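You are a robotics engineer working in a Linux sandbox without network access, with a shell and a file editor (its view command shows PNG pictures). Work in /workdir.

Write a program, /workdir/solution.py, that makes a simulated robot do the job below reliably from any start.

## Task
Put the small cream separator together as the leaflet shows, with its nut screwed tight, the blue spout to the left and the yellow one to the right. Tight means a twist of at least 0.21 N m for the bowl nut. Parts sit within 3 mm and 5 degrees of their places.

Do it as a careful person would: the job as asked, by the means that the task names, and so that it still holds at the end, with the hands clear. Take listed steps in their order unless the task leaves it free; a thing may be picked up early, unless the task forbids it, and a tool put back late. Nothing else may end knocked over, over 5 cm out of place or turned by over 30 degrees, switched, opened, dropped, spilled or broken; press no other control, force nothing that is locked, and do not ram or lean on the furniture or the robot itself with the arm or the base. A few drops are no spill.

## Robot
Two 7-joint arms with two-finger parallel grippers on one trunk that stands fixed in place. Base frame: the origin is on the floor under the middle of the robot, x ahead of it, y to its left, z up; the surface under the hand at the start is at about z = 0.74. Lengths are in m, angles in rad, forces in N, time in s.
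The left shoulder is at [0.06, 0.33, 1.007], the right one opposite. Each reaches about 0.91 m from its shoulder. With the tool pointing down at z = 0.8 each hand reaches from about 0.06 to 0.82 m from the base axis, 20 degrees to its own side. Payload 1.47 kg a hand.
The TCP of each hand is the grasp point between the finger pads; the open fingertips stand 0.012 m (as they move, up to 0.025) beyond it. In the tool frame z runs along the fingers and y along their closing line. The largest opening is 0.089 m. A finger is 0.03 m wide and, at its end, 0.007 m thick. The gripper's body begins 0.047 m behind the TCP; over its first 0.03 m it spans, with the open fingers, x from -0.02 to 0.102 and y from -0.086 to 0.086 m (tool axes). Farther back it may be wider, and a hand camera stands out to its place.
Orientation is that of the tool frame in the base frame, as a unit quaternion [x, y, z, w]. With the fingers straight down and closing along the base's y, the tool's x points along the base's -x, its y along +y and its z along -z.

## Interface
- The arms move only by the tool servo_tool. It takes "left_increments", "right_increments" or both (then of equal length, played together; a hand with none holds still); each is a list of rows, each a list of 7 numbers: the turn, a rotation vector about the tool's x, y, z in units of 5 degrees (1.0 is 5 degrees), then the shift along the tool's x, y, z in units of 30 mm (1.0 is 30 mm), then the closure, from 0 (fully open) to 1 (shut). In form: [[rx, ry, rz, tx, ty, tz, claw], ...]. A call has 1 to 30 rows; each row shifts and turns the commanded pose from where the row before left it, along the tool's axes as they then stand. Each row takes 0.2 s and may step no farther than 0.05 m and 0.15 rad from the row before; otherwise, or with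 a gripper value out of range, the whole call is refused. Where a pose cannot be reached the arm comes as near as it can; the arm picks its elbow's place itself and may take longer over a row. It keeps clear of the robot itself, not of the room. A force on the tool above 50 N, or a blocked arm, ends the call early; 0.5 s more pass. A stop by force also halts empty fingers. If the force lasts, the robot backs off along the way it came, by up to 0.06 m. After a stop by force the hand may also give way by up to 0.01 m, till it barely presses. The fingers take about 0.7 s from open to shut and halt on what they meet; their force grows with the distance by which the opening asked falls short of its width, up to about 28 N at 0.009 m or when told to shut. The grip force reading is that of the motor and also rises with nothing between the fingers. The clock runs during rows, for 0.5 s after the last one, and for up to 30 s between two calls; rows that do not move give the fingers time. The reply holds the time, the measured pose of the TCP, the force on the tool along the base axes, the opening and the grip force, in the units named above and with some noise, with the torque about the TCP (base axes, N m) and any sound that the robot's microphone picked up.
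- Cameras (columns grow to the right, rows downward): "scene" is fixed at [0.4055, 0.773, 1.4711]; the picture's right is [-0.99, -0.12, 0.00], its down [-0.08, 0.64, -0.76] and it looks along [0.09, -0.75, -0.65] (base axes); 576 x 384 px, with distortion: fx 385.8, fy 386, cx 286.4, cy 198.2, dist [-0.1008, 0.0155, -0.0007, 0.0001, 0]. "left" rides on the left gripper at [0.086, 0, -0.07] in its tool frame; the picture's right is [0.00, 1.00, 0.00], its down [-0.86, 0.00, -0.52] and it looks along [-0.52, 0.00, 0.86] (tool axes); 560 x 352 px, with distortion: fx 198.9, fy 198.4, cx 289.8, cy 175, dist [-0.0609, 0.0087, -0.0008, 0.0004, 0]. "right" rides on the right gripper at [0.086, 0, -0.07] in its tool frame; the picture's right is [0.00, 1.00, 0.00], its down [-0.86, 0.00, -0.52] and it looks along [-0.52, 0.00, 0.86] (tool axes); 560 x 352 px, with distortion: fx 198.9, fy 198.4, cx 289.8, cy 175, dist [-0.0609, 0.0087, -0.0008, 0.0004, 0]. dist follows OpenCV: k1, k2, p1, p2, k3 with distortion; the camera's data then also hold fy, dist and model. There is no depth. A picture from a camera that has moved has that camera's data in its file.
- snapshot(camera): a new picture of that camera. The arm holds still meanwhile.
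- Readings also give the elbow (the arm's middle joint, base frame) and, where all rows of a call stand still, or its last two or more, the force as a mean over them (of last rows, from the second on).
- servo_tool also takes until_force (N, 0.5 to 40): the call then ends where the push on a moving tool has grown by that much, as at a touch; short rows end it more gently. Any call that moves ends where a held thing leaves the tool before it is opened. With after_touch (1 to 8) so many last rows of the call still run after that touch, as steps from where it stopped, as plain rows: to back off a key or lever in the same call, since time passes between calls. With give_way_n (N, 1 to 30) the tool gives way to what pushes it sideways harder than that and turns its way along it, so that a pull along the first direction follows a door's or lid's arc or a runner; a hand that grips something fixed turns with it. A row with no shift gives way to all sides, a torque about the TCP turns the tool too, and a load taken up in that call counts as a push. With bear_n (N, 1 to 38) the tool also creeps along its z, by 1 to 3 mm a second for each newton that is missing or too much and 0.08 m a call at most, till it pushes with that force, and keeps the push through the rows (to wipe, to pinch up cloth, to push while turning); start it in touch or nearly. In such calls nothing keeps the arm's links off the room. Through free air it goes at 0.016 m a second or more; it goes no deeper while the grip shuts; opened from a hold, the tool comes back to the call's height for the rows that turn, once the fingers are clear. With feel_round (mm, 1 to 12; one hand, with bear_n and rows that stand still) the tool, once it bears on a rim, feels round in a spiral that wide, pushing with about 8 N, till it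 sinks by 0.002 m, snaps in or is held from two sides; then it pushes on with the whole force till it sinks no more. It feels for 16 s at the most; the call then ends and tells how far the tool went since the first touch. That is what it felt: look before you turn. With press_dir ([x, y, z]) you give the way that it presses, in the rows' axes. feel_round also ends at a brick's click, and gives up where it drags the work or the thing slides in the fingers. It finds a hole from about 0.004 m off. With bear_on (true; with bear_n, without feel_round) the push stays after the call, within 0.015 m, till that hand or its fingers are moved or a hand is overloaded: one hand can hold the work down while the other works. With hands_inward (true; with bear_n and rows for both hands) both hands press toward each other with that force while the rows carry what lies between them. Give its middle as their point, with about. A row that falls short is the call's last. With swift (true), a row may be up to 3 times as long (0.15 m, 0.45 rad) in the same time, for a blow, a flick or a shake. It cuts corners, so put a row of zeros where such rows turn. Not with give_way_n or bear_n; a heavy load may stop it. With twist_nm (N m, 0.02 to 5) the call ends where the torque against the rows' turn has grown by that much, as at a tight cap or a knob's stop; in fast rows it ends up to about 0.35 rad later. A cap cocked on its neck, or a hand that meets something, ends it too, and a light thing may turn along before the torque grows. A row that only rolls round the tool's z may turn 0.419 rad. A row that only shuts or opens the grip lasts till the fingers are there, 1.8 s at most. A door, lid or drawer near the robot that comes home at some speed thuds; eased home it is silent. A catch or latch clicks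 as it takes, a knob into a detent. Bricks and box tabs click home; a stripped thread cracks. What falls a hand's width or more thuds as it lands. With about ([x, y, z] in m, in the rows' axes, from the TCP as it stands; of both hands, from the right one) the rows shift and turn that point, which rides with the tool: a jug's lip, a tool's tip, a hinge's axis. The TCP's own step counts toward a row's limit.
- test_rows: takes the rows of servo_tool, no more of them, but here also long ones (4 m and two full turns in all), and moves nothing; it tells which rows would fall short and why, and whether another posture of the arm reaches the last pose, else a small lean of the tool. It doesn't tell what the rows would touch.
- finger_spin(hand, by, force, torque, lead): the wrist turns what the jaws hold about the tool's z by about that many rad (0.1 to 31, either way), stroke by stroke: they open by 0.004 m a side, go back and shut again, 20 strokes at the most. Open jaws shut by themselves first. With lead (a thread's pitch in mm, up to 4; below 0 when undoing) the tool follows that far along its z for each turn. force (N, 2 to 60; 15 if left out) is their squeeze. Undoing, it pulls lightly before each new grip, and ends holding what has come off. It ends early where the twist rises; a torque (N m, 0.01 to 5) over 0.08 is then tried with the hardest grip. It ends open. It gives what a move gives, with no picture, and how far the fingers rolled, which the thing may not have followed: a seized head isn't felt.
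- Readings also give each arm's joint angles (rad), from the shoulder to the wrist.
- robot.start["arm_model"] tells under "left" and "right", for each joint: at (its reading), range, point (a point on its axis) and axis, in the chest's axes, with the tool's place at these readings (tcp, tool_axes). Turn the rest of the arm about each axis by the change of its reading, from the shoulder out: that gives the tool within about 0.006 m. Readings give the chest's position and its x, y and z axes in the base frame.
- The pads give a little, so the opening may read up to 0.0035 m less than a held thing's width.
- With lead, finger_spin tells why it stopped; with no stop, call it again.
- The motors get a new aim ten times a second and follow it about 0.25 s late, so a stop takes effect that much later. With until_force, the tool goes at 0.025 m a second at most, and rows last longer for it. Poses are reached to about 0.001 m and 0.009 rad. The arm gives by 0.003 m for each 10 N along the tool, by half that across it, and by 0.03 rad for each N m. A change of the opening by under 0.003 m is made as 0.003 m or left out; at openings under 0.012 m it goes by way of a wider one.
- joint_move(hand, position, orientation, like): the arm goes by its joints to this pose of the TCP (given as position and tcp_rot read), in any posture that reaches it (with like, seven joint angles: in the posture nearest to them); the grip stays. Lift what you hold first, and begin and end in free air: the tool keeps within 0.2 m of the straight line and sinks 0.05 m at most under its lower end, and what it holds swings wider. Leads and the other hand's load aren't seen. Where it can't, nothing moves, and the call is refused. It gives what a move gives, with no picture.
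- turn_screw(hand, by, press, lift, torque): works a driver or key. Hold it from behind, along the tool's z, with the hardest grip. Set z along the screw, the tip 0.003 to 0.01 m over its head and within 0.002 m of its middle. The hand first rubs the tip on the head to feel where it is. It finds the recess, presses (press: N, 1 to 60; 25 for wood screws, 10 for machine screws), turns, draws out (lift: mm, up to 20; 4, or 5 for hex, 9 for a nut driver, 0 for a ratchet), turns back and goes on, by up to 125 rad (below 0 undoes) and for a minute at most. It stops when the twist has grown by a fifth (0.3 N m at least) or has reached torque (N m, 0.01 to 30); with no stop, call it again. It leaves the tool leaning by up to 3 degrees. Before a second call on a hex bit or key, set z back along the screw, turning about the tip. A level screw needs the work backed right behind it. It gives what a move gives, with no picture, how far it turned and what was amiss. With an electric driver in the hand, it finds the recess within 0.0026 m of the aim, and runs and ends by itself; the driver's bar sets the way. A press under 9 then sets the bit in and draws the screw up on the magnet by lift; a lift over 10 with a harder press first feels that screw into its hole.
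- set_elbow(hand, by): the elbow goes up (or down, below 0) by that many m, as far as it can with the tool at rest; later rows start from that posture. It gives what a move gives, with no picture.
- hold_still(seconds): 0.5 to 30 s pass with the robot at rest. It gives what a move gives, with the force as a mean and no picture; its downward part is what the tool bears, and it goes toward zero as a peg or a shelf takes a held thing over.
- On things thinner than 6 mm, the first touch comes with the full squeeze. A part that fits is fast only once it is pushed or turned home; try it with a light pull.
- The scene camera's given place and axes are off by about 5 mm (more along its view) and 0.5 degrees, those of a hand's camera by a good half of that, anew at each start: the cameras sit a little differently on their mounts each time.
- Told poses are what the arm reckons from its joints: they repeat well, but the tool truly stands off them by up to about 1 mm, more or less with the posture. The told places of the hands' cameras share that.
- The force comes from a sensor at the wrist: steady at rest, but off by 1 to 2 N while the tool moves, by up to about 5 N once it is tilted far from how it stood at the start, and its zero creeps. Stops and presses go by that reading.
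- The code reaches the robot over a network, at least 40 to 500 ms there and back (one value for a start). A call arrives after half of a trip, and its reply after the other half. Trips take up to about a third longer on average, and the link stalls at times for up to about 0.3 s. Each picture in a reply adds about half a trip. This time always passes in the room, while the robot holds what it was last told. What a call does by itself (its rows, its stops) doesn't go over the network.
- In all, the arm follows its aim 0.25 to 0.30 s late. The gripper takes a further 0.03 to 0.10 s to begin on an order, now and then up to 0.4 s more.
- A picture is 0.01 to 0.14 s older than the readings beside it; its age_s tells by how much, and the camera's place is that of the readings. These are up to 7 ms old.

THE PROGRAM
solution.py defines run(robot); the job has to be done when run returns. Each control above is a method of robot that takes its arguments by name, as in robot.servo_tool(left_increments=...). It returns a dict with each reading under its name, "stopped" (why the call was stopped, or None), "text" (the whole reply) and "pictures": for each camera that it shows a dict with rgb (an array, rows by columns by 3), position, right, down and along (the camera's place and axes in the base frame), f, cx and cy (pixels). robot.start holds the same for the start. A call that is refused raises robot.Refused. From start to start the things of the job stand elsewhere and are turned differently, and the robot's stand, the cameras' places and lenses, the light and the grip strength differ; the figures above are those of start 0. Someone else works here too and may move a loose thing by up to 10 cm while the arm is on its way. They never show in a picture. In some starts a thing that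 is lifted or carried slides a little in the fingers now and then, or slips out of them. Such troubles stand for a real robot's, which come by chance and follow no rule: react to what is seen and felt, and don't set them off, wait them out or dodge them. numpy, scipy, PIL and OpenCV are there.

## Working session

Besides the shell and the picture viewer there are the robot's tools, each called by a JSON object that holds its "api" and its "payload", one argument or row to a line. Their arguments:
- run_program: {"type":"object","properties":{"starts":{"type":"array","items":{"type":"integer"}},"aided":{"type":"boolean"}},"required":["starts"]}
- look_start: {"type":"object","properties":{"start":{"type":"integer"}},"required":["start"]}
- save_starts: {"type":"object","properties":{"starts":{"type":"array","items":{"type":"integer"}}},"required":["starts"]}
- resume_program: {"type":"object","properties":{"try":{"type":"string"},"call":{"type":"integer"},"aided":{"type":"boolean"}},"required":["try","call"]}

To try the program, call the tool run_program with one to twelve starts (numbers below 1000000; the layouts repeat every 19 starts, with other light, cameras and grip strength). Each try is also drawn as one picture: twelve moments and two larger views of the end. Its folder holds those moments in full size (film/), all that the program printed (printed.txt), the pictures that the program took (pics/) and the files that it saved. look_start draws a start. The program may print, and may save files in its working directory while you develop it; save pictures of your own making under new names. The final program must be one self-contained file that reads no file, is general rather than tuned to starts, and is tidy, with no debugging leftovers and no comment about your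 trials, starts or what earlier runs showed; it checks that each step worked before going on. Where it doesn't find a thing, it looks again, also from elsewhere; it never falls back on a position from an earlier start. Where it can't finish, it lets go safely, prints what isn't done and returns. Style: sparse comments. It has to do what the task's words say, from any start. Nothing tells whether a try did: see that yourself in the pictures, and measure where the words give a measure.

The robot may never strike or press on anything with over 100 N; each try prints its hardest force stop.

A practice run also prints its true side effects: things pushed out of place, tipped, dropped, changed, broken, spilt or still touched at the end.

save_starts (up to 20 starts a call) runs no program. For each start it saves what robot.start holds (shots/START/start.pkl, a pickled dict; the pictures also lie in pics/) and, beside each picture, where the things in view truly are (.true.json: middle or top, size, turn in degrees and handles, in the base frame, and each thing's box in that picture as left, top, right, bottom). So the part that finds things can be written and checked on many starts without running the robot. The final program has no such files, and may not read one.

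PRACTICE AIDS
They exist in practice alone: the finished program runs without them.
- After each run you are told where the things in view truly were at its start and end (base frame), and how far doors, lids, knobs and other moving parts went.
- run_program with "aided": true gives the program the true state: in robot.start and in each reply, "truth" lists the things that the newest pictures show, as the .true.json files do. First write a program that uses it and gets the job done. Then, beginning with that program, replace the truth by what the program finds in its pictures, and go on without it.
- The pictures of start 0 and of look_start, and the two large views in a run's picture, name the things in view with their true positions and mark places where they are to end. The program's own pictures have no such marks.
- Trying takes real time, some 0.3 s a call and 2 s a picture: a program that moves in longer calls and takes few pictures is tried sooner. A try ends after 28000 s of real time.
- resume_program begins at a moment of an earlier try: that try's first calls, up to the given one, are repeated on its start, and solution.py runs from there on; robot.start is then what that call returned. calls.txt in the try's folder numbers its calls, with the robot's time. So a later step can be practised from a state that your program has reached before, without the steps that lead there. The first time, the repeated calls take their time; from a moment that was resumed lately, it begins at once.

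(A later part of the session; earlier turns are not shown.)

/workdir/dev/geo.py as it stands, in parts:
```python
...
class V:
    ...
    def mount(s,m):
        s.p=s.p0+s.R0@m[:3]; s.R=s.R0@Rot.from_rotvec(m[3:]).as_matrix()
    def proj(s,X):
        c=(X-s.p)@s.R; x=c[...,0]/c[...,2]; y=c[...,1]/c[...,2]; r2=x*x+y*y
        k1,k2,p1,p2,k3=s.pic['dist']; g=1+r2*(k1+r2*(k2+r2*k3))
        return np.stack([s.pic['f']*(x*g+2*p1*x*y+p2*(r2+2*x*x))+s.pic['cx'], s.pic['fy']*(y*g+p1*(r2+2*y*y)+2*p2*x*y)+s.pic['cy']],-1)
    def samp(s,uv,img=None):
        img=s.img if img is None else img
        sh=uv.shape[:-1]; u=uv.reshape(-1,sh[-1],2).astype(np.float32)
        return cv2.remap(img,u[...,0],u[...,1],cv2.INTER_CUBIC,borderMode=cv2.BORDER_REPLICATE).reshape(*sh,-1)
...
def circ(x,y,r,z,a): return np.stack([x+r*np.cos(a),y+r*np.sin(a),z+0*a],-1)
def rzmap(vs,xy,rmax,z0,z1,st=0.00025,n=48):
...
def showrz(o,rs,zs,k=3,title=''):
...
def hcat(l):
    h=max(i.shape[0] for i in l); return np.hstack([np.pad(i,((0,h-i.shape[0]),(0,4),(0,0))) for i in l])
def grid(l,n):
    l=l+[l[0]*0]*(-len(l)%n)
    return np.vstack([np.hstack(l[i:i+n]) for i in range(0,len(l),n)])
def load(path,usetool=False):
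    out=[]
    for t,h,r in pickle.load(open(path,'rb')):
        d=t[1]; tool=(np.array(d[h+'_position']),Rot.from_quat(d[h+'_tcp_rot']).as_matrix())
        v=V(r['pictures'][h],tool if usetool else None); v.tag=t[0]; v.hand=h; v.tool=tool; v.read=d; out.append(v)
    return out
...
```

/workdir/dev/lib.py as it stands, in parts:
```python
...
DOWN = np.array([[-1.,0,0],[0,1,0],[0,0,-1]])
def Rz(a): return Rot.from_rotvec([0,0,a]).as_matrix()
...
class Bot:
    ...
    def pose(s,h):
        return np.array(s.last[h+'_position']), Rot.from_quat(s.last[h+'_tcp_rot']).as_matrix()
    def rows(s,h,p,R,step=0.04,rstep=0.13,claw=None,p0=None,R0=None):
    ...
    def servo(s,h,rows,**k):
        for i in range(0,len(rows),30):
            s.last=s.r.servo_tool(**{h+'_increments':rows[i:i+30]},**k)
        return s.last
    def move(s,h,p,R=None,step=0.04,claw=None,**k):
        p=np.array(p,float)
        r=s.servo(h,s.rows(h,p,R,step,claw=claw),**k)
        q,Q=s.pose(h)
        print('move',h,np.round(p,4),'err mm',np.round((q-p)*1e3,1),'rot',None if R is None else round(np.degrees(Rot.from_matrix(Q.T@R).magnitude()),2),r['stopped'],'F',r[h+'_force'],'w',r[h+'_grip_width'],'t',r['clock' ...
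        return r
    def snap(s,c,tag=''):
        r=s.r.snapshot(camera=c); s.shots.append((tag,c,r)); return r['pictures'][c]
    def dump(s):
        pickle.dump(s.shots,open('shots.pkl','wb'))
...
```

View /workdir/v/a.png

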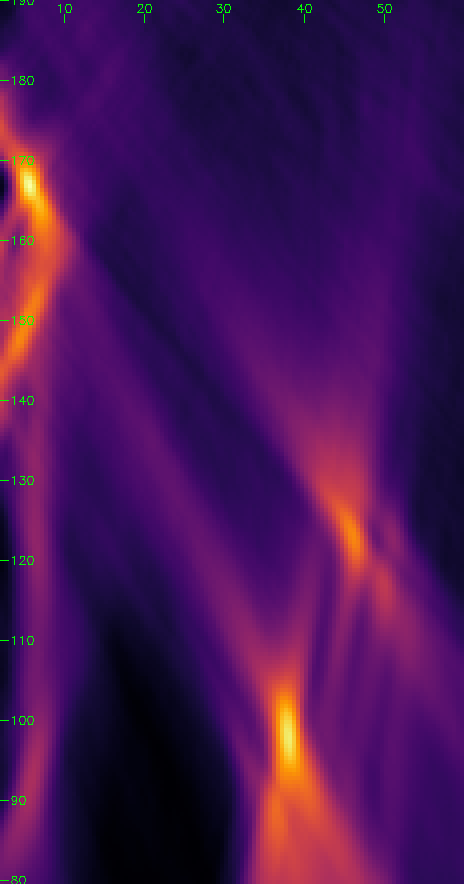

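```bash
cd /workdir/dev; cat > m3.py <<'EOF'
from geo import *
vs=load('../runs/004_start0/shots.pkl',0)
xy={**pickle.load(open('xy_left.pkl','rb')),**pickle.load(open('xy_right.pkl','rb'))}
xy['neck']=[.587,.198]
for v in vs: v.mount(np.load(f'mount_{v.hand}.npy'))
def m(tag,r,z0,z1,k=3): return showrz(*rzmap([v for v in vs if v.tag==tag],xy[tag],r,z0,z1),k,tag)
a=hcat([m('carrier',.032,.736,.79,2),m('disc',.032,.755,.80,2),m('neck',.032,.755,.805,2),m('hood',.038,.736,.806,2),m('nut',.02,.736,.76,2),m('float',.025,.736,.77,2)])
b=hcat([m('cream',.054,.736,.775,2),m('chamber',.054,.736,.79,2),m('tank',.07,.736,.81,2)])
w=max(a.shape[1],b.shape[1])
cv2.imwrite('../v/a.png',np.vstack([np.pad(x,((0,0),(0,w-x.shape[1]),(0,0))) for x in(a,b)]))
def crop(v,tag,z,half,size=390):
    c=v.proj(np.array([*xy[tag],z])); k=size/2/half; x0,y0=c-half
    return cv2.rotate(cv2.warpAffine(v.rgb[...,::-1],np.array([[k,0,-k*x0],[0,k,-k*y0]],float),(size,size),flags=cv2.INTER_CUBIC),cv2.ROTATE_180)
T=lambda t:[v for v in vs if v.tag==t]
l=[crop(T('tank')[-1],'tank',.77,80),crop(T('chamber')[-1],'chamber',.76,60),crop(T('cream')[-1],'cream',.755,70),crop(T('cream')[0],'cream',.755,90),crop(T('chamber')[0],'chamber',.76,70),crop(T('float')[0],'float',.75,40),crop(T('hood')[0],'hood',.775,60),crop(T('carrier')[0],'carrier',.76,45)]
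cv2.imwrite('../v/b.png',grid(l,4))
EOF
time python3 m3.py
```

```text
carrier [((6.0), (46.3), (6.4)), ((1.0), (38.8), (5.0)), ((2.0), (36.8), (4.5)), ((9.8), (42.8), (4.5)), ((28.0), (1.8), (4.3)), ((10.8), (40.8), (4.2)), ((3.5), (35.0), (3.9)), ((15.2), (15.8), (3.8)), ((2.8), (41.5), (3.7)), ((11.0), (25.8), (3.7))]
disc [((10.2), (44.3), (8.6)), ((15.0), (44.3), (7.1)), ((28.0), (30.3), (6.8)), ((12.2), (47.3), (6.4)), ((1.0), (31.0), (6.2)), ((6.2), (48.3), (6.1)), ((1.0), (58.3), (5.8)), ((8.2), (51.0), (5.6)), ((2.5), (56.5), (5.4)), ((4.2), (26.8), (5.2))]
neck [((10.2), (58.3), (7.5)), ((13.8), (58.3), (6.7)), ((12.2), (55.8), (6.3)), ((11.5), (60.8), (6.0)), ((2.5), (42.0), (5.7)), ((1.0), (39.3), (5.5)), ((1.0), (44.8), (5.4)), ((27.8), (29.8), (4.9)), ((6.5), (47.3), (4.6)), ((16.2), (51.3), (4.6))]
hood [((6.2), (62.0), (9.3)), ((19.2), (62.0), (7.8)), ((1.0), (54.3), (6.0)), ((1.0), (18.3), (5.8)), ((1.0), (32.8), (5.7)), ((18.0), (48.3), (5.4)), ((5.2), (25.8), (5.0)), ((33.0), (32.5), (5.0)), ((22.8), (57.8), (4.8)), ((14.0), (52.8), (4.6))]
nut [((6.0), (13.0), (8.4)), ((15.0), (13.0), (7.0)), ((1.0), (4.8), (6.3)), ((1.0), (20.0), (5.5)), ((2.3), (7.0), (5.1)), ((6.0), (-2.7), (4.9)), ((11.2), (5.8), (4.9)), ((10.0), (19.8), (4.7)), ((14.8), (0.5), (4.3)), ((18.5), (8.0), (4.0))]
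float [((21.0), (8.0), (4.8)), ((6.8), (8.8), (3.8)), ((6.2), (25.8), (3.7)), ((1.0), (17.8), (3.5)), ((1.0), (-2.0), (3.3)), ((3.0), (1.5), (3.0)), ((2.0), (0.5), (3.0)), ((16.5), (-1.7), (3.0)), ((18.5), (2.0), (2.9)), ((12.8), (18.3), (2.9))]
cream [((1.0), (21.8), (5.0)), ((1.5), (11.8), (4.8)), ((1.0), (14.0), (4.1)), ((6.5), (14.5), (3.4)), ((11.0), (16.5), (3.4)), ((3.5), (25.8), (3.4)), ((1.2), (28.0), (3.4)), ((23.2), (29.8), (3.3)), ((13.0), (17.8), (3.2)), ((24.5), (27.5), (3.2))]
chamber [((49.0), (8.3), (8.5)), ((23.0), (45.0), (8.5)), ((23.8), (46.3), (8.5)), ((1.0), (7.5), (6.0)), ((1.5), (5.5), (5.6)), ((25.5), (42.0), (4.9)), ((27.5), (40.3), (4.4)), ((29.2), (38.5), (4.3)), ((19.8), (38.8), (4.2)), ((51.0), (17.0), (4.0))]
tank [((64.8), (63.8), (7.6)), ((62.0), (41.0), (3.5)), ((61.8), (38.0), (3.5)), ((62.5), (43.0), (3.5)), ((61.8), (39.3), (3.4)), ((63.2), (45.8), (3.4)), ((63.5), (48.3), (3.3)), ((65.5), (47.5), (3.1)), ((66.0), (37.3), (3.0)), ((54.5), (48.3), (3.0))]
real	0m16.700s
user	0m16.576s
sys	0m0.286s
```

View /workdir/v/a.png

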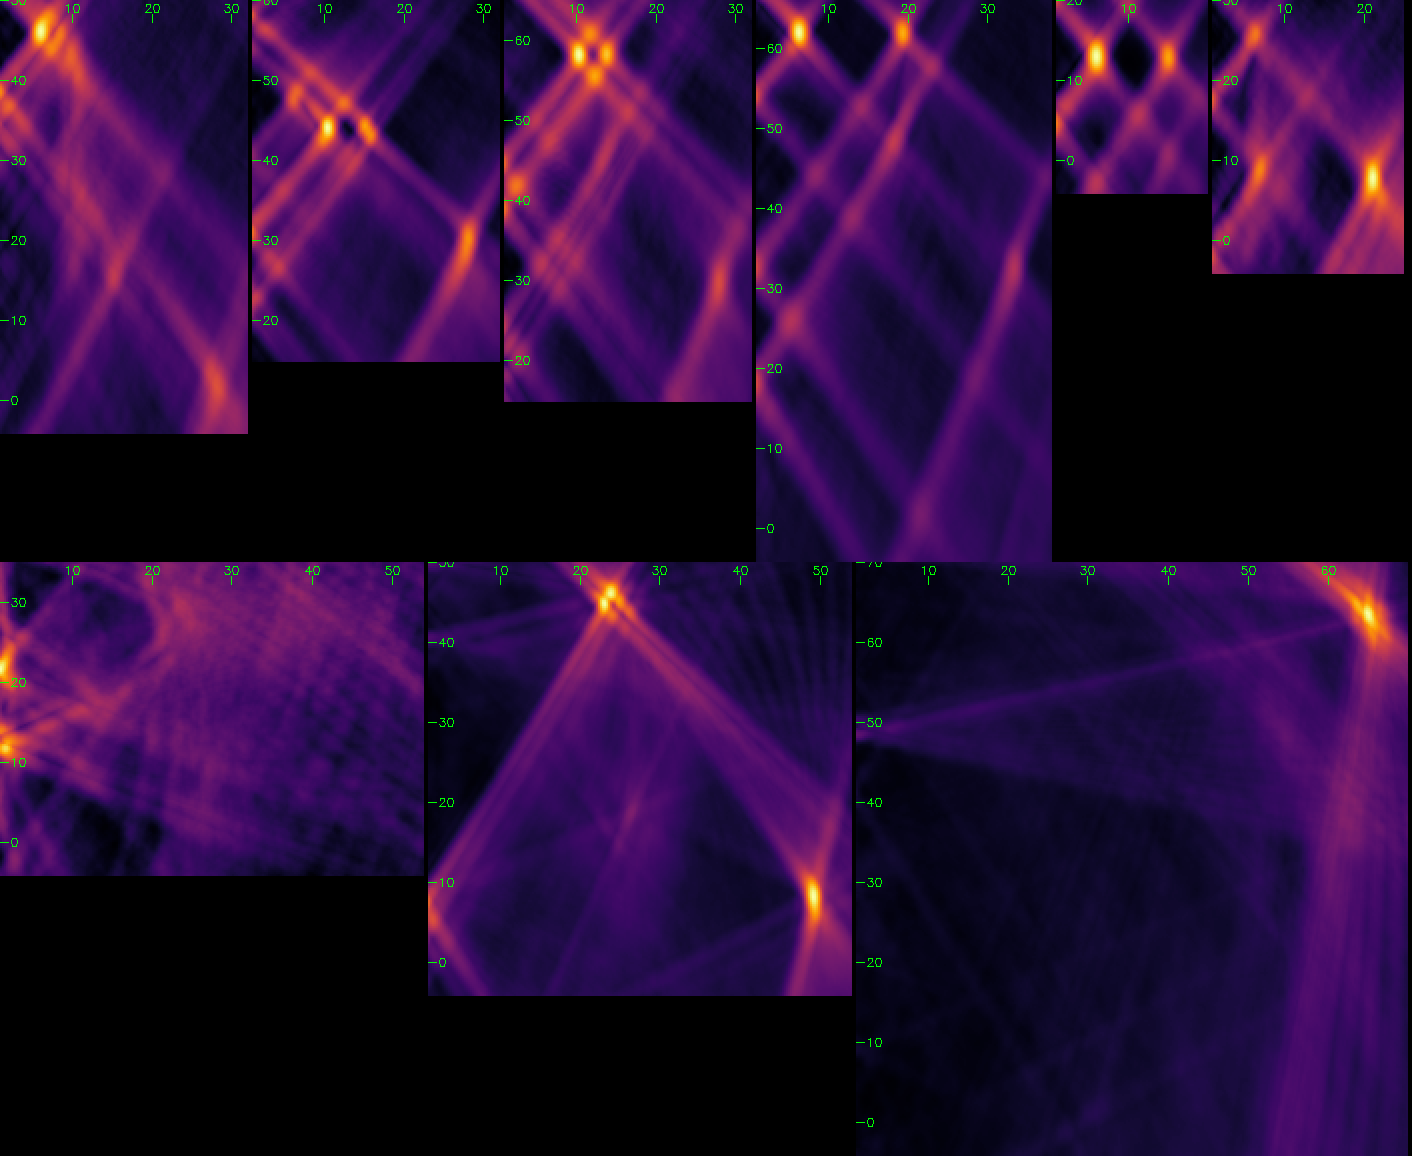

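View /workdir/v/b.png

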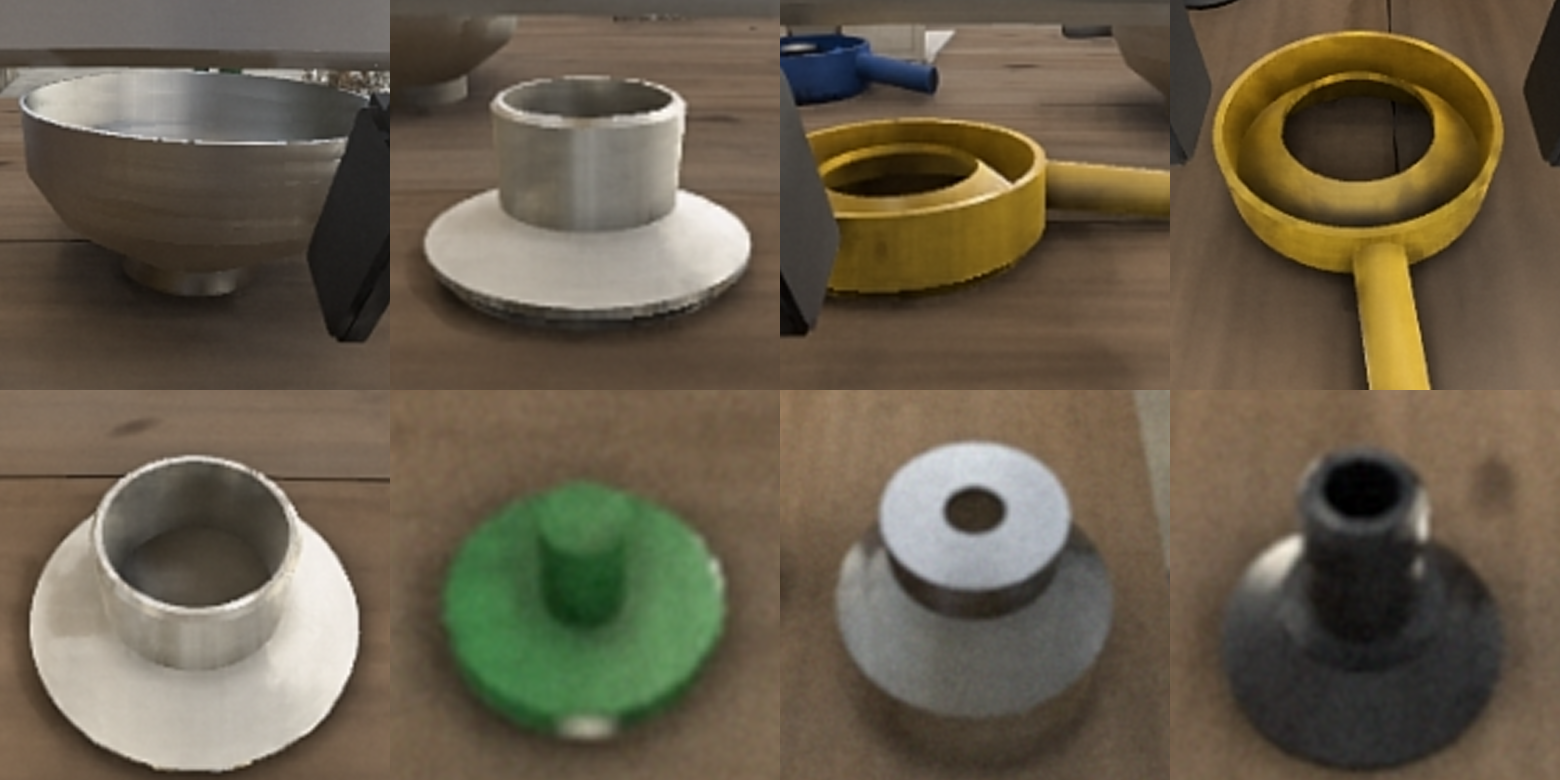

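{"api": "save_starts", "payload": {
  "starts": [19,20,21,22,23,24,25,26,27,28,29,30,31,32,33,34,35,36,37]
}}

```text
shots/19: start.pkl, pics/000_scene.true.json, pics/000_right.true.json, pics/000_left.true.json
shots/20: start.pkl, pics/000_scene.true.json, pics/000_right.true.json, pics/000_left.true.json
shots/21: start.pkl, pics/000_scene.true.json, pics/000_right.true.json, pics/000_left.true.json
shots/22: start.pkl, pics/000_scene.true.json, pics/000_right.true.json, pics/000_left.true.json
shots/23: start.pkl, pics/000_scene.true.json, pics/000_right.true.json, pics/000_left.true.json
shots/24: start.pkl, pics/000_scene.true.json, pics/000_right.true.json, pics/000_left.true.json
shots/25: start.pkl, pics/000_scene.true.json, pics/000_right.true.json, pics/000_left.true.json
shots/26: start.pkl, pics/000_scene.true.json, pics/000_right.true.json, pics/000_left.true.json
shots/27: start.pkl, pics/000_scene.true.json, pics/000_right.true.json, pics/000_left.true.json
shots/28: start.pkl, pics/000_scene.true.json, pics/000_right.true.json, pics/000_left.true.json
shots/29: start.pkl, pics/000_scene.true.json, pics/000_right.true.json, pics/000_left.true.json
shots/30: start.pkl, pics/000_scene.true.json, pics/000_right.true.json, pics/000_left.true.json
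shots/31: start.pkl, pics/000_scene.true.json, pics/000_right.true.json, pics/000_left.true.json
shots/32: start.pkl, pics/000_scene.true.json, pics/000_right.true.json, pics/000_left.true.json
shots/33: start.pkl, pics/000_scene.true.json, pics/000_right.true.json, pics/000_left.true.json
shots/34: start.pkl, pics/000_scene.true.json, pics/000_right.true.json, pics/000_left.true.json
shots/35: start.pkl, pics/000_scene.true.json, pics/000_right.true.json, pics/000_left.true.json
shots/36: start.pkl, pics/000_scene.true.json, pics/000_right.true.json, pics/000_left.true.json
shots/37: start.pkl, pics/000_scene.true.json, pics/000_right.true.json, pics/000_left.true.json
```

```bash
cd /workdir/dev; cat >> geo.py <<'EOF'
import json
def truth(i):
    seen={}
    for c in ['scene','left','right']:
        for t in json.load(open(f'/workdir/shots/{i}/pics/000_{c}.true.json'))['things']:
            seen[(t['name'],tuple(t['centre']))]=t
    return list(seen.values())
def start(i): return pickle.load(open(f'/workdir/shots/{i}/start.pkl','rb'))
EOF
cat > m4.py <<'EOF'
from geo import *
for i in list(range(19))+[19,21,30,34]:
    d=start(i); T=truth(i)
    xs=np.arange(.3,.85,.003);ys=np.arange(-.25,.3,.003);X,Y=np.meshgrid(xs,ys,indexing='ij');sc=0
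    for h in('left','right','scene'):
        v=V(d['pictures'][h]);im=v.img;red=((im[...,0]>1.9*im[...,1])&(im[...,1]<1.4*im[...,2])&(im[...,0]>25)).astype(np.float32)
        for z,r in((.745,.06),(.85,.045)):
          for a in np.arange(0,6.28,.4):
            sc=sc+v.samp(v.proj(circ(X,Y,r,z,a+0*X)),red)[...,0]-v.samp(v.proj(circ(X,Y,r+.03,z,a+0*X)),red)[...,0]
    k=np.unravel_index(sc.argmax(),sc.shape); p=np.array([X[k],Y[k]])
    L=np.array([.06,.33]);R=np.array([.06,-.33]);n=np.linalg.norm
    s=f'{i} sep {p} L{n(p-L):.3f} R{n(p-R):.3f} |'
    far=0
    for t in T:
        c=np.array(t['centre'][:2]); dl,dr=n(c-L),n(c-R)
        if t['name'] in('drying board','small separator crank','leaflet'): continue
        if min(dl,dr)>.68 or n(c-p)<.14: s+=f" {t['name']} L{dl:.2f} R{dr:.2f} rel{np.round(c-p,2)};"
    print(s)
for i in (0,19,2,21): print([(t['centre'],t.get('yaw')) for t in truth(i) if t['name'] in('bowl nut','milk spout')],start(i)['left_position'])
EOF
python3 m4.py
```

```text
0 sep [0.528 0.047] L0.547 R0.601 | milk spout L0.76 R0.70 rel[ 0.18 -0.11];
1 sep [0.483 0.002] L0.535 R0.538 |
2 sep [0.618 0.146] L0.588 R0.733 | disc carrier L0.77 R1.06 rel[0.2  0.27]; milk spout L0.79 R0.76 rel[ 0.14 -0.18];
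3 sep [ 0.63  -0.004] L0.661 R0.657 | cone disc L0.70 R0.99 rel[0.13 0.38]; cone disc L0.70 R0.94 rel[0.13 0.29]; necked disc L0.72 R0.88 rel[0.14 0.21]; milk spout L0.81 R0.76 rel[ 0.14 -0.05]; milk float L0.56 R0.68 rel[-0.05  0.12]; milk tank L0.96 R0.69 rel[ 0.11 -0.34];
4 sep [ 0.534 -0.004] L0.580 R0.575 | disc carrier L0.69 R0.77 rel[0.17 0.1 ];
5 sep [0.582 0.053] L0.591 R0.647 | cone disc L0.51 R0.70 rel[-0.04  0.12]; necked disc L0.59 R0.76 rel[0.05 0.13]; milk float L0.68 R0.79 rel[0.13 0.07];
6 sep [0.621 0.098] L0.607 R0.706 | milk spout L0.79 R0.69 rel[ 0.1  -0.21]; milk float L0.73 R0.76 rel[ 0.1  -0.07];
7 sep [0.429 0.005] L0.492 R0.498 | bowl hood L0.38 R0.44 rel[-0.13  0.03]; bowl nut L0.39 R0.56 rel[-0.04  0.12];
8 sep [0.528 0.053] L0.544 R0.605 | milk float L0.44 R0.53 rel[-0.12  0.01];
9 sep [ 0.588 -0.01 ] L0.628 R0.617 |
10 sep [0.531 0.044] L0.551 R0.601 | disc carrier L0.43 R0.52 rel[-0.14  0.02];
11 sep [0.63  0.041] L0.639 R0.680 | cone disc L0.70 R1.01 rel[0.13 0.36]; milk spout L0.79 R0.69 rel[ 0.08 -0.15]; milk tank L0.99 R0.74 rel[ 0.16 -0.38];
12 sep [0.531 0.098] L0.525 R0.636 | disc carrier L0.42 R0.69 rel[-0.06  0.12]; milk spout L0.72 R0.69 rel[ 0.15 -0.13];
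13 sep [0.579 0.149] L0.550 R0.706 | disc carrier L0.65 R0.84 rel[0.12 0.06]; cone disc L0.69 R1.06 rel[0.16 0.34]; milk spout L0.71 R0.78 rel[ 0.15 -0.07]; milk tank L0.85 R0.68 rel[ 0.15 -0.35]; bowl nut L0.46 R0.73 rel[-0.07  0.1 ];
14 sep [0.486 0.101] L0.484 R0.606 | milk float L0.36 R0.59 rel[-0.11  0.06];
15 sep [ 0.63  -0.043] L0.681 R0.638 | cone disc L0.69 R0.81 rel[0.09 0.18]; cone disc L0.71 R0.96 rel[0.14 0.36]; cone disc L0.73 R0.92 rel[0.16 0.28]; necked disc L0.77 R0.89 rel[0.18 0.19]; bowl hood L0.78 R0.80 rel[0.15 0.07]; milk spout L0.88 R0.70 rel[ 0.12 -0.17]; milk float L0.57 R0.56 rel[-0.11  0.03];
16 sep [0.531 0.101] L0.524 R0.638 |
17 sep [ 0.582 -0.007] L0.621 R0.614 |
18 sep [ 0.528 -0.004] L0.575 R0.570 | milk float L0.51 R0.48 rel[-0.1  -0.02];
19 sep [0.525 0.044] L0.546 R0.597 | milk spout L0.76 R0.70 rel[ 0.18 -0.11];
21 sep [0.624 0.146] L0.593 R0.738 | disc carrier L0.77 R1.06 rel[0.2  0.27]; milk spout L0.79 R0.76 rel[ 0.14 -0.18];
30 sep [0.624 0.041] L0.634 R0.675 | cone disc L0.70 R1.01 rel[0.13 0.36]; milk spout L0.79 R0.69 rel[ 0.09 -0.15]; cream spout L0.53 R0.55 rel[-0.13 -0.03]; milk tank L0.99 R0.74 rel[ 0.17 -0.38];
34 sep [ 0.624 -0.061] L0.686 R0.625 | cone disc L0.69 R0.81 rel[0.1  0.19]; cone disc L0.71 R0.96 rel[0.15 0.38]; cone disc L0.73 R0.92 rel[0.16 0.3 ]; necked disc L0.77 R0.89 rel[0.18 0.21]; bowl hood L0.78 R0.80 rel[0.15 0.09]; milk spout L0.88 R0.70 rel[ 0.12 -0.15]; milk float L0.57 R0.56 rel[-0.11  0.05];
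[([0.709, -0.063, 0.754], -108.0), ([0.434, 0.273, 0.746], 84.0)] [0.3606, 0.1529, 1.1057]
[([0.709, -0.063, 0.754], -108.0), ([0.434, 0.273, 0.746], 84.0)] [0.358, 0.1582, 1.143]
[([0.762, -0.032, 0.754], 138.0), ([0.53, 0.289, 0.746], -49.0)] [0.3097, 0.24, 1.1865]
[([0.762, -0.032, 0.754], 138.0), ([0.531, 0.288, 0.746], -49.0)] [0.3594, 0.2917, 1.1437]
```

```bash
cd /workdir; cat > dev/e3.py <<'EOF'
def run(robot):
    np.set_printoptions(precision=2,suppress=True,linewidth=200)
    b=Bot(robot); h='left'
    def show(t,p0):
        p,R=b.pose(h); print(t,(p-p0)*1e3,Rot.from_matrix(R@DOWN.T).as_rotvec()*1e3,b.last['clock'],b.last[h+'_force'],b.last[h+'_grip_width'],b.last[h+'_gripper_force'],b.last['stopped'])
    p0=np.array([0.45,0.2,0.95]); b.move(h,p0,DOWN); show('arr',p0)
    for i in range(3): b.servo(h,[[0]*7]); show('zero',p0)
    for i in range(5): b.servo(h,[[0,0,0,0.01,0,0,0]]); show('-x.3',p0)
    for i in range(5): b.servo(h,[[0,0,0,0,0.01,0,0]]); show('+y.3',p0)
    for i in range(3): b.servo(h,[[0,0,0,0,-0.033,0,0]]); show('-y1',p0)
    for i in range(4): b.servo(h,[[0,0,0,0,0,0.2,0]]); show('-z6',p0)
    for i in range(4): b.servo(h,b.rows(h,p0,DOWN)); show('corr',p0)
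    b.last=robot.hold_still(seconds=2); show('hold',p0)
    for c in (0.2,0.4,0.6,0.8,0.9,1,0):
        b.servo(h,[[0,0,0,0,0,0,c]]); show(f'claw{c}',p0); b.snap(h,('claw',{k:v for k,v in b.last.items() if k not in('pictures','text')}))
    for c in (1,0.8,0.6,0.35,0):
        b.move(h,[0.33,0.16,0.785],DOWN,claw=c)
        b.move(h,[0.33,0.16,0.735],DOWN,until_force=3,step=0.002); show('touch',np.array([.33,.16,.74]))
    print(b.last['text'])
    b.move(h,[0.4,0.2,0.95],DOWN)
    R=Rz(2.5)@DOWN
    b.move('right',[0.25,-0.45,1.1],DOWN)
    b.move(h,[0.5,0.1,0.95],R)
    r=robot.test_rows(left_increments=b.rows(h,np.array([0.66,-0.07,0.95]),R,step=0.01)); print(r)
    b.move(h,[0.66,-0.07,0.95],R,step=0.01); print(b.last['text'])
    b.dump()
EOF
cat dev/lib.py dev/e3.py > solution.py
```

```text
(no output)
```

{"api": "run_program", "payload": {
  "starts": [0],
  "aided": true
}}

```text
start 0: the program ran to its end; ended at 85 s after 55 calls; force stops 0; side effects: none; picture: runs/006_start0/film.png
truly, at the start (base frame, m): disc carrier middle [0.384, -0.011, 0.763], turned -21.0 degrees; cone disc middle [0.522, 0.377, 0.776], turned -97.0 degrees; cone disc middle [0.512, 0.292, 0.776], turned -97.0 degrees; cone disc middle [0.502, 0.208, 0.776], turned -97.0 degrees; cone disc middle [0.606, 0.367, 0.776], turned -97.0 degrees; cone disc middle [0.596, 0.282, 0.776], turned -97.0 degrees; necked disc middle [0.587, 0.198, 0.783], turned -97.0 degrees; bowl hood middle [0.36, 0.295, 0.771], turned -88.0 degrees; milk spout middle [0.709, -0.063, 0.754], turned -108.0 degrees; cream spout middle [0.476, -0.178, 0.754], turned -82.0 degrees; float chamber middle [0.425, -0.406, 0.763], turned -71.0 degrees; milk float middle [0.387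, 0.105, 0.753], turned -28.0 degrees; milk tank middle [0.652, -0.307, 0.772], turned -116.0 degrees; bowl nut middle [0.434, 0.273, 0.746], turned 84.0 degrees; drying board middle [0.554, 0.287, 0.764], turned -97.0 degrees; small separator crank middle [0.615, 0.05, 0.771], turned to 0.0 degrees (shut 0.0, open 360.0)
truly, at the end (base frame, m): disc carrier middle [0.384, -0.011, 0.763], turned -21.0 degrees; cone disc middle [0.522, 0.377, 0.776], turned -97.0 degrees; cone disc middle [0.512, 0.292, 0.776], turned -97.0 degrees; cone disc middle [0.502, 0.208, 0.776], turned -97.0 degrees; cone disc middle [0.606, 0.367, 0.776], turned -97.0 degrees; cone disc middle [0.596, 0.282, 0.776], turned -97.0 degrees; necked disc middle [0.587, 0.198, 0.783], turned -97.0 degrees; bowl hood middle [0.36, 0.295, 0.771], turned -88.0 degrees; milk spout middle [0.709, -0.063, 0.754], turned -108.0 degrees; cream spout middle [0.476, -0.178, 0.754], turned -82.0 degrees; float chamber middle [0.425, -0.406, 0.763], turned -71.0 degrees; milk float middle [0.387, 0.105, 0.753], turned -28.0 degrees; milk tank middle [0.652, -0.307, 0.772], turned -116.0 degrees; bowl nut middle [0.434, 0.273, 0.746], turned 84.0 degrees; small separator crank middle [0.615, 0.05, 0.771], turned to 0.0 degrees (shut 0.0, open 360.0); leaflet middle [0.897, 0.098, 0.873], turned -91.0 degrees
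truly, parts that move: small separator crank turns from 0 (shut) to 360 (open) degrees: 0 at the start, 0 to 0 on the way, 0 at the end
8, 0.783], 'size': [0.055, 0.055, 0.031], 'yaw': -97.0, 'tilt': 0, 'foot_top_z': [0.767, 0.798]}, {'name': 'bowl hood', 'centre': [0.36, 0.295, 0.771], 'size': [0.066, 0.064, 0.062], 'yaw': -88.0, 'tilt': 0, 'foot_top_z': [0.74, 0.802]}, {'name': 'milk spout', 'centre': [0.709, -0.063, 0.754], 'size': [0.15, 0.098, 0.028], 'yaw': -108.0, 'tilt': 0, 'foot_top_z': [0.74, 0.768]}, {'name': 'cream spout', 'centre': [0.476, -0.178, 0.754], 'size': [0.15, 0.098, 0.028], 'yaw': -82.0, 'tilt': 0, 'foot_top_z': [0.74, 0.768]}, {'name': 'float chamber', 'centre': [0.425, -0.406, 0.763], 'size': [0.098, 0.098, 0.046], 'yaw': -71.0, 'tilt': 0, 'foot_top_z': [0.74, 0.786]}, {'name': 'milk float', 'centre': [0.387, 0.105, 0.753], 'size': [0.042, 0.042, 0.026], 'yaw': -28.0, 'tilt': 0, 'foot_top_z': [0.74, 0.766]}, {'name': 'milk tank', 'centre': [0.652, -0.307, 0.772], 'size': [0.132, 0.129, 0.064], 'yaw': -116.0, 'tilt': 0, 'foot_top_z': [0.74, 0.804]}, {'name': 'bowl nut', 'centre': [0.434, 0.273, 0.746], 'size': [0.03, 0.03, 0.013], 'yaw': 84.0, 'tilt': 0, 'foot_top_z': [0.74, 0.753]}, {'name': 'small separator crank', 'centre': [0.615, 0.05, 0.771], 'handles': [[0.636, 0.05, 0.756]], 'moves': 'turns', 'axis': [-1.0, 0.0, 0.0], 'pivot': [0.567, 0.05, 0.8], 'now': 0.0, 'shut_open': [0.0, 360.0]}, {'name': 'drying board', 'centre': [0.554, 0.287, 0.764], 'size': [0.24, 0.15, 0.048], 'yaw': -97.0, 'tilt': 0, 'foot_top_z': [0.74, 0.788]}], 'pictures': {}}
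move left [ 0.66 -0.07  0.95] err mm [-16.6  16.2   1.2] rot 0.52 None F [-0.3, -0.7, 0.5] w 0.0889 t 85.1 []
clock: 85.1
left_position: [0.6434, -0.0538, 0.9512]
left_tcp_rot: [0.949, -0.316, 0.004, 0.002]
left_force: [-0.3, -0.7, 0.5]
left_ft_torque: [0.1, -0.04, -0.01]
left_grip_width: 0.0889
left_gripper_force: 0.1
left_joint angles: [0.651, 1.126, -0.384, 0.365, 0.349, 1.665, -0.129]
left_elbow: [0.2993, 0.173, 1.0891]
left hand out of reach, approached as far as the arm can: row 22 (row 22: the arm is stretched; short by 0.005 m and 0.0 rad)
right_position: [0.2499, -0.4495, 1.0994]
right_tcp_rot: [0.001, 1.0, 0.0, 0.001]
right_force: [-0.4, 0.0, -0.3]
right_ft_torque: [-0.02, -0.07, 0.01]
right_grip_width: 0.0889
right_gripper_force: 0.0
right_joint angles: [0.888, -1.286, -0.541, 2.26, -0.59, 2.044, -2.714]
right_elbow: [-0.0881, -0.5561, 1.1319]
left joints allow a turn about the tool's z of: [2.967, -3.142]
chest position: [0.0001, 0.0002, 1.007]
chest axes: [[1.0, 0.0, 0.0], [0.0, 1.0, 0.0], [0.0, 0.0, 1.0]]
```

```bash
cd /workdir; cat runs/005_start0/printed.txt | grep -v "^right_\|^chest" | cut -c1-900
```

```text
cat: runs/005_start0/printed.txt: No such file or directory
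```

```bash
cd /workdir; cat runs/006_start0/printed.txt | grep -v "^right_\|^chest" | cut -c1-600 | head -62
```

```text
move left [0.45 0.2  0.95] err mm [ 0.3  0.4 -0.3] rot 0.26 None F [0.3, -0.2, -0.8] w 0.0889 t 1.7 []
arr [ 0.3  0.4 -0.3] [2. 4. 0.] 1.7 [0.3, -0.2, -0.8] 0.0889 0.0 None
zero [0.4 0.3 0.8] [ 0.  0. -2.] 2.8 [0.0, 0.1, 0.2] 0.0889 0.0 None
zero [0.5 0.4 0.7] [0. 0. 0.] 3.9 [0.0, 0.2, 0.1] 0.0889 0.1 None
zero [0.5 0.4 0.7] [0. 0. 0.] 5.0 [0.0, 0.3, 0.1] 0.0889 0.1 None
-x.3 [0.5 0.4 0.7] [0. 0. 0.] 6.0 [-0.1, 0.2, 0.2] 0.0889 0.0 None
-x.3 [-0.7  0.1  0.6] [0. 0. 0.] 7.1 [0.1, -0.2, 0.0] 0.0889 0.0 None
-x.3 [-0.6  0.1  0.6] [0. 0. 0.] 8.1 [0.2, 0.0, 0.0] 0.0889 0.1 None
-x.3 [-0.6  0.1  0.6] [0. 0. 0.] 9.2 [0.2, -0.2, 0.0] 0.0889 0.0 None
-x.3 [-1.6  0.2  0.7] [0. 0. 0.] 10.2 [0.3, -0.4, 0.1] 0.0889 0.0 None
+y.3 [-1.5  0.2  0.8] [0. 0. 0.] 11.3 [0.1, -0.3, 0.0] 0.0889 0.0 None
+y.3 [-1.5  0.2  0.8] [0. 0. 0.] 12.4 [0.2, -0.3, 0.2] 0.0889 0.1 None
+y.3 [-1.5  1.1  0.6] [0. 0. 0.] 13.4 [-0.2, 0.0, -0.2] 0.0889 0.1 None
+y.3 [-1.4  1.   0.7] [0. 0. 0.] 14.5 [-0.1, -0.2, 0.0] 0.0889 0.0 None
+y.3 [-1.4  1.   0.7] [0. 0. 0.] 15.6 [-0.1, -0.3, -0.1] 0.0889 0.0 None
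-y1 [-1.4  1.   0.7] [0. 0. 0.] 16.6 [-0.1, -0.2, 0.1] 0.0889 0.2 None
-y1 [-1.7 -1.   0.7] [ 0.  0. -2.] 17.7 [0.0, -0.3, 0.1] 0.0889 0.2 None
-y1 [-1.2 -1.9  0.7] [ 0.  0. -2.] 18.7 [0.2, -0.2, 0.3] 0.0889 0.0 None
-z6 [-1.3 -1.5 -6. ] [0. 0. 0.] 19.8 [0.1, -0.2, -0.5] 0.0889 0.1 None
-z6 [ -1.4  -1.7 -12.1] [0. 0. 0.] 20.9 [0.3, 0.0, -0.2] 0.0889 0.1 None
-z6 [ -1.3  -1.8 -17.2] [0. 0. 0.] 21.9 [0.3, -0.4, 0.1] 0.0889 0.2 None
-z6 [ -1.5  -1.1 -23.8] [0. 0. 0.] 23.0 [-0.5, 0.2, 0.2] 0.0889 0.1 None
corr [-0.2 -0.8 -0.3] [ 0. -2. -2.] 24.0 [0.3, -0.5, -0.2] 0.0889 0.1 None
corr [-0.1 -0.1  0. ] [0. 0. 0.] 25.1 [0.5, -0.2, 0.0] 0.0889 0.1 None
corr [-0.1 -0.1  0. ] [0. 0. 0.] 26.1 [0.5, -0.1, 0.0] 0.0889 0.0 None
corr [ 1.   1.2 -0.1] [0. 0. 0.] 27.2 [0.2, -0.3, 0.2] 0.0889 0.1 None
hold [ 0.9  1.1 -0.2] [0. 0. 0.] 30.1 [0.2, -0.2, 0.3] 0.0889 0.0 None
claw0.2 [ 0.9  1.1 -0.2] [0. 0. 0.] 31.3 [0.2, -0.2, 0.2] 0.0707 0.1 None
claw0.4 [ 0.9  1.1 -0.2] [0. 0. 0.] 33.3 [0.2, -0.2, 0.1] 0.0528 0.1 None
claw0.6 [ 0.9  1.1 -0.2] [0. 0. 0.] 35.2 [0.2, -0.2, 0.2] 0.0361 0.2 None
claw0.8 [ 0.9  1.1 -0.2] [0. 0. 0.] 37.0 [0.3, -0.2, 0.4] 0.0179 0.1 None
claw0.9 [ 0.9  1.1 -0.2] [0. 0. 0.] 38.7 [0.2, -0.1, 0.1] 0.008 0.2 None
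claw1 [ 0.9  1.1 -0.2] [0. 0. 0.] 40.5 [0.2, -0.3, 0.0] 0.0 22.3 None
claw0 [ 0.9  1.1 -0.2] [0. 0. 0.] 42.6 [0.4, -0.2, 0.2] 0.0889 0.0 None
move left [0.33 0.16 0.79] err mm [-1.2 -0.1  0.1] rot 0.57 None F [0.0, 0.0, 0.1] w 0.0 t 45.2 []
move left [0.33 0.16 0.73] err mm [ 0.4 -0.4 29.4] rot 0.32 stopped in row 13 (left hand): the force on the tool changed by as much as was asked; the commanded pose now lies on the row's line, as far along as the tool got F [0.3, -0.4, 0.4] w 0.0 t 48.6 []
touch [ 0.4 -0.4 24.4] [-4.  4.  0.] 48.6 [0.3, -0.4, 0.4] 0.0 22.6 stopped in row 13 (left hand): the force on the tool changed by as much as was asked; the commanded pose now lies on the row's line, as far along as the tool got
move left [0.33 0.16 0.79] err mm [ 0.  -0.7 -0.2] rot 0.28 None F [0.0, -0.2, 0.1] w 0.0179 t 50.2 []
move left [0.33 0.16 0.73] err mm [ 0.2 -0.3 30.5] rot 0.28 stopped in row 12 (left hand): the force on the tool changed by as much as was asked; the commanded pose now lies on the row's line, as far along as the tool got F [-0.4, -0.3, 0.9] w 0.0179 t 53.4 []
touch [ 0.2 -0.3 25.5] [-2. -4. -2.] 53.4 [-0.4, -0.3, 0.9] 0.0179 0.0 stopped in row 12 (left hand): the force on the tool changed by as much as was asked; the commanded pose now lies on the row's line, as far along as the tool got
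move left [0.33 0.16 0.79] err mm [-0.2 -0.2 -0.4] rot 0.47 None F [0.0, 0.0, 0.1] w 0.0361 t 55.1 []
move left [0.33 0.16 0.73] err mm [ 0.4 -0.1 29.7] rot 0.26 stopped in row 12 (left hand): the force on the tool changed by as much as was asked; the commanded pose now lies on the row's line, as far along as the tool got F [-0.1, 0.0, 1.2] w 0.0361 t 58.4 []
touch [ 0.4 -0.1 24.7] [-4.  2.  0.] 58.4 [-0.1, 0.0, 1.2] 0.0361 0.0 stopped in row 12 (left hand): the force on the tool changed by as much as was asked; the commanded pose now lies on the row's line, as far along as the tool got
move left [0.33 0.16 0.79] err mm [-0.8 -0.2  0.2] rot 0.49 None F [-0.2, -0.4, -0.1] w 0.0581 t 60.0 []
move left [0.33 0.16 0.73] err mm [-0.9  0.2 26.8] rot 0.41 stopped in row 14 (left hand): the force on the tool changed by as much as was asked; the commanded pose now lies on the row's line, as far along as the tool got F [-0.4, 0.0, 0.9] w 0.0581 t 63.7 []
touch [-0.9  0.2 21.8] [ 6. -4.  0.] 63.7 [-0.4, 0.0, 0.9] 0.0581 0.0 stopped in row 14 (left hand): the force on the tool changed by as much as was asked; the commanded pose now lies on the row's line, as far along as the tool got
move left [0.33 0.16 0.79] err mm [0.1 0.2 0.3] rot 0.32 None F [0.0, 0.5, 0.0] w 0.0889 t 65.3 []
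move left [0.33 0.16 0.73] err mm [ 0.4  0.6 17.3] rot 0.16 stopped in row 19 (left hand): the force on the tool changed by as much as was asked; the commanded pose now lies on the row's line, as far along as the tool got F [-0.1, 0.0, 1.6] w 0.0889 t 69.9 []
touch [ 0.4  0.6 12.3] [-2.  2.  0.] 69.9 [-0.1, 0.0, 1.6] 0.0889 0.0 stopped in row 19 (left hand): the force on the tool changed by as much as was asked; the commanded pose now lies on the row's line, as far along as the tool got
clock: 69.9
left_position: [0.3304, 0.1606, 0.7523]
left_tcp_rot: [0.0, 1.0, -0.001, -0.001]
left_force: [-0.1, 0.0, 1.6]
left_ft_torque: [0.09, -0.05, 0.01]
left_grip_width: 0.0889
left_gripper_force: 0.0
left_joint angles: [1.321, 0.033, -0.745, 2.789, 0.077, 0.33, -2.639]
left_elbow: [0.106, 0.2922, 1.2991]
left joints allow a turn about the tool's z of: [0.349, -6.283]
stopped in row 19 (left hand): the force on the tool changed by as much as was asked; the commanded pose now lies on the row's line, as far along as the tool got
move left [0.4  0.2  0.95] err mm [-0.8  0.1  0.8] rot 0.36 None F [-0.1, 0.0, 0.4] w 0.0889 t 72.0 []
move right [ 0.25 -0.45  1.1 ] err mm [-0.4  0.1 -0.8] rot 0.2 None F [0.0, 0.1, 0.0] w 0.0889 t 74.7 []
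```

```bash
cd /workdir; cat > dev/lib2.py <<'EOF'
np.set_printoptions(precision=4,suppress=True,linewidth=200)
def tip(w): return np.interp(w,[0,.018,.036,.058,.075,.089],[.0247,.0253,.0246,.0216,.0172,.0123])
class B2(Bot):
    def __init__(s,r):
        super().__init__(r); s.cmd={h:s.pose(h) for h in('left','right')}; s.n=0
    def go(s,h,p,R=None,step=0.04,w=None,tag='',**k):
        p=np.array(p,float); R=s.cmd[h][1] if R is None else R
        rows=s.rows(h,p,R,step,claw=None if w is None else float(np.clip(1-w/0.0889,0,1)),p0=s.cmd[h][0],R0=s.cmd[h][1])
        r=s.servo(h,rows,**k); s.n+=(len(rows)+29)//30
        s.cmd[h]=s.pose(h) if r['stopped'] or 'bear_n' in k else (p,R)
        if tag: s.show(h,tag,p)
        return r
    def show(s,h,tag,p=None):
        r=s.last;q,Q=s.pose(h)
        ex=[l for l in r['text'].split('\n') if not l.startswith(('left_','right_','chest','clock','left joints','right joints'))]
        print(s.n,tag,q,'' if p is None else np.round((q-p)*1e3,1),'F',r[h+'_force'],'T',r[h+'_ft_torque'],'w',r[h+'_grip_width'],r[h+'_gripper_force'],'t',r['clock'],[e[:330] if 'changed by as' not in e else 'TOUCH' for e in ex])
    def fine(s,h,p,R=None):
        p=np.array(p,float); s.go(h,p,R)
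        for i in range(3):
            e=p-s.pose(h)[0]
            if np.linalg.norm(e[:2])<0.0004: break
            c=s.cmd[h][0]+e; s.go(h,c+[0,0,.003]); s.go(h,c); s.cmd[h]=(p,s.cmd[h][1])
    def grip(s,h,w,tag=''):
        s.go(h,s.cmd[h][0],w=w,tag=tag)
    def pic(s,h,tag):
        s.last=s.r.hold_still(seconds=0.5); s.n+=2
        s.snap(h,(tag,{k:v for k,v in s.last.items() if k not in('pictures','text')}))
    def truth(s,name):
        for t in s.shots[-1][2].get('truth',[]):
            if t['name']==name and t['centre'][2]>0.80: print('   truth',t['name'],t['centre'],'tilt',t['tilt'],'yaw',t['yaw'],t['foot_top_z'])
EOF
cat > dev/e4.py <<'EOF'
def run(robot):
    b=B2(robot); h='left'; S=np.array([0.5302,0.0498]); R=Rz(np.radians(90))@DOWN
    b.go('right',[0.25,-0.45,1.1],DOWN)
    b.go(h,[0.4,0.15,1.0],R)
    def put(name,xy,foot,w,tz,seat,top,Rp=R):
        z=foot+tz+tip(w); off=z-foot
        b.go(h,[*xy,0.97],Rp,w=w+0.016)
        b.fine(h,[*xy,z+0.05]); b.pic(h,'pre '+name)
        b.go(h,[*xy,z],step=0.02); b.grip(h,0,'grasp '+name)
        b.go(h,[*xy,z+0.03],step=0.01,tag='lift')
        b.go(h,[*xy,0.925+off]); b.pic(h,'held '+name); b.truth(name)
        b.go(h,[*S,0.925+off],R); b.fine(h,[*S,0.912+off]); b.pic(h,'over '+name); b.truth(name)
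        if name=='bowl nut': return off
        r=b.go(h,[*S,seat+off+0.006],step=0.003,until_force=4); print('  foot at',b.pose(h)[0][2]-off); b.show(h,'down')
        if not r['stopped']:
            r=b.go(h,[*S,seat+off-0.012],step=0.0015,until_force=3); print('  foot at',b.pose(h)[0][2]-off); b.show(h,'down')
        b.pic(h,'seat '+name); b.truth(name)
        b.grip(h,w+0.007,'open')
        b.go(h,[*S,0.95]); b.pic(h,'after '+name); b.truth(name)
    put('disc carrier',[.3838,-.0108],.74,.019,.024,.835,0)
    for i,xy in enumerate([[.502,.208],[.512,.292],[.522,.377],[.596,.282],[.606,.367]]):
        put('cone disc',xy,.7675,.055,-.002,.838+.003*i,0,Rz(np.radians(130))@DOWN)
    put('necked disc',[.587,.198],.7675,.0276,.019,.853,0,Rz(np.radians(180))@DOWN)
    put('bowl hood',[.360,.2945],.74,.038,.050,.835,0)
    off=put('bowl nut',[.4342,.2728],.74,.030,.002,.9,0)
    b.dump()
EOF
cat dev/lib.py dev/lib2.py dev/e4.py > solution.py
```

```text
(no output)
```

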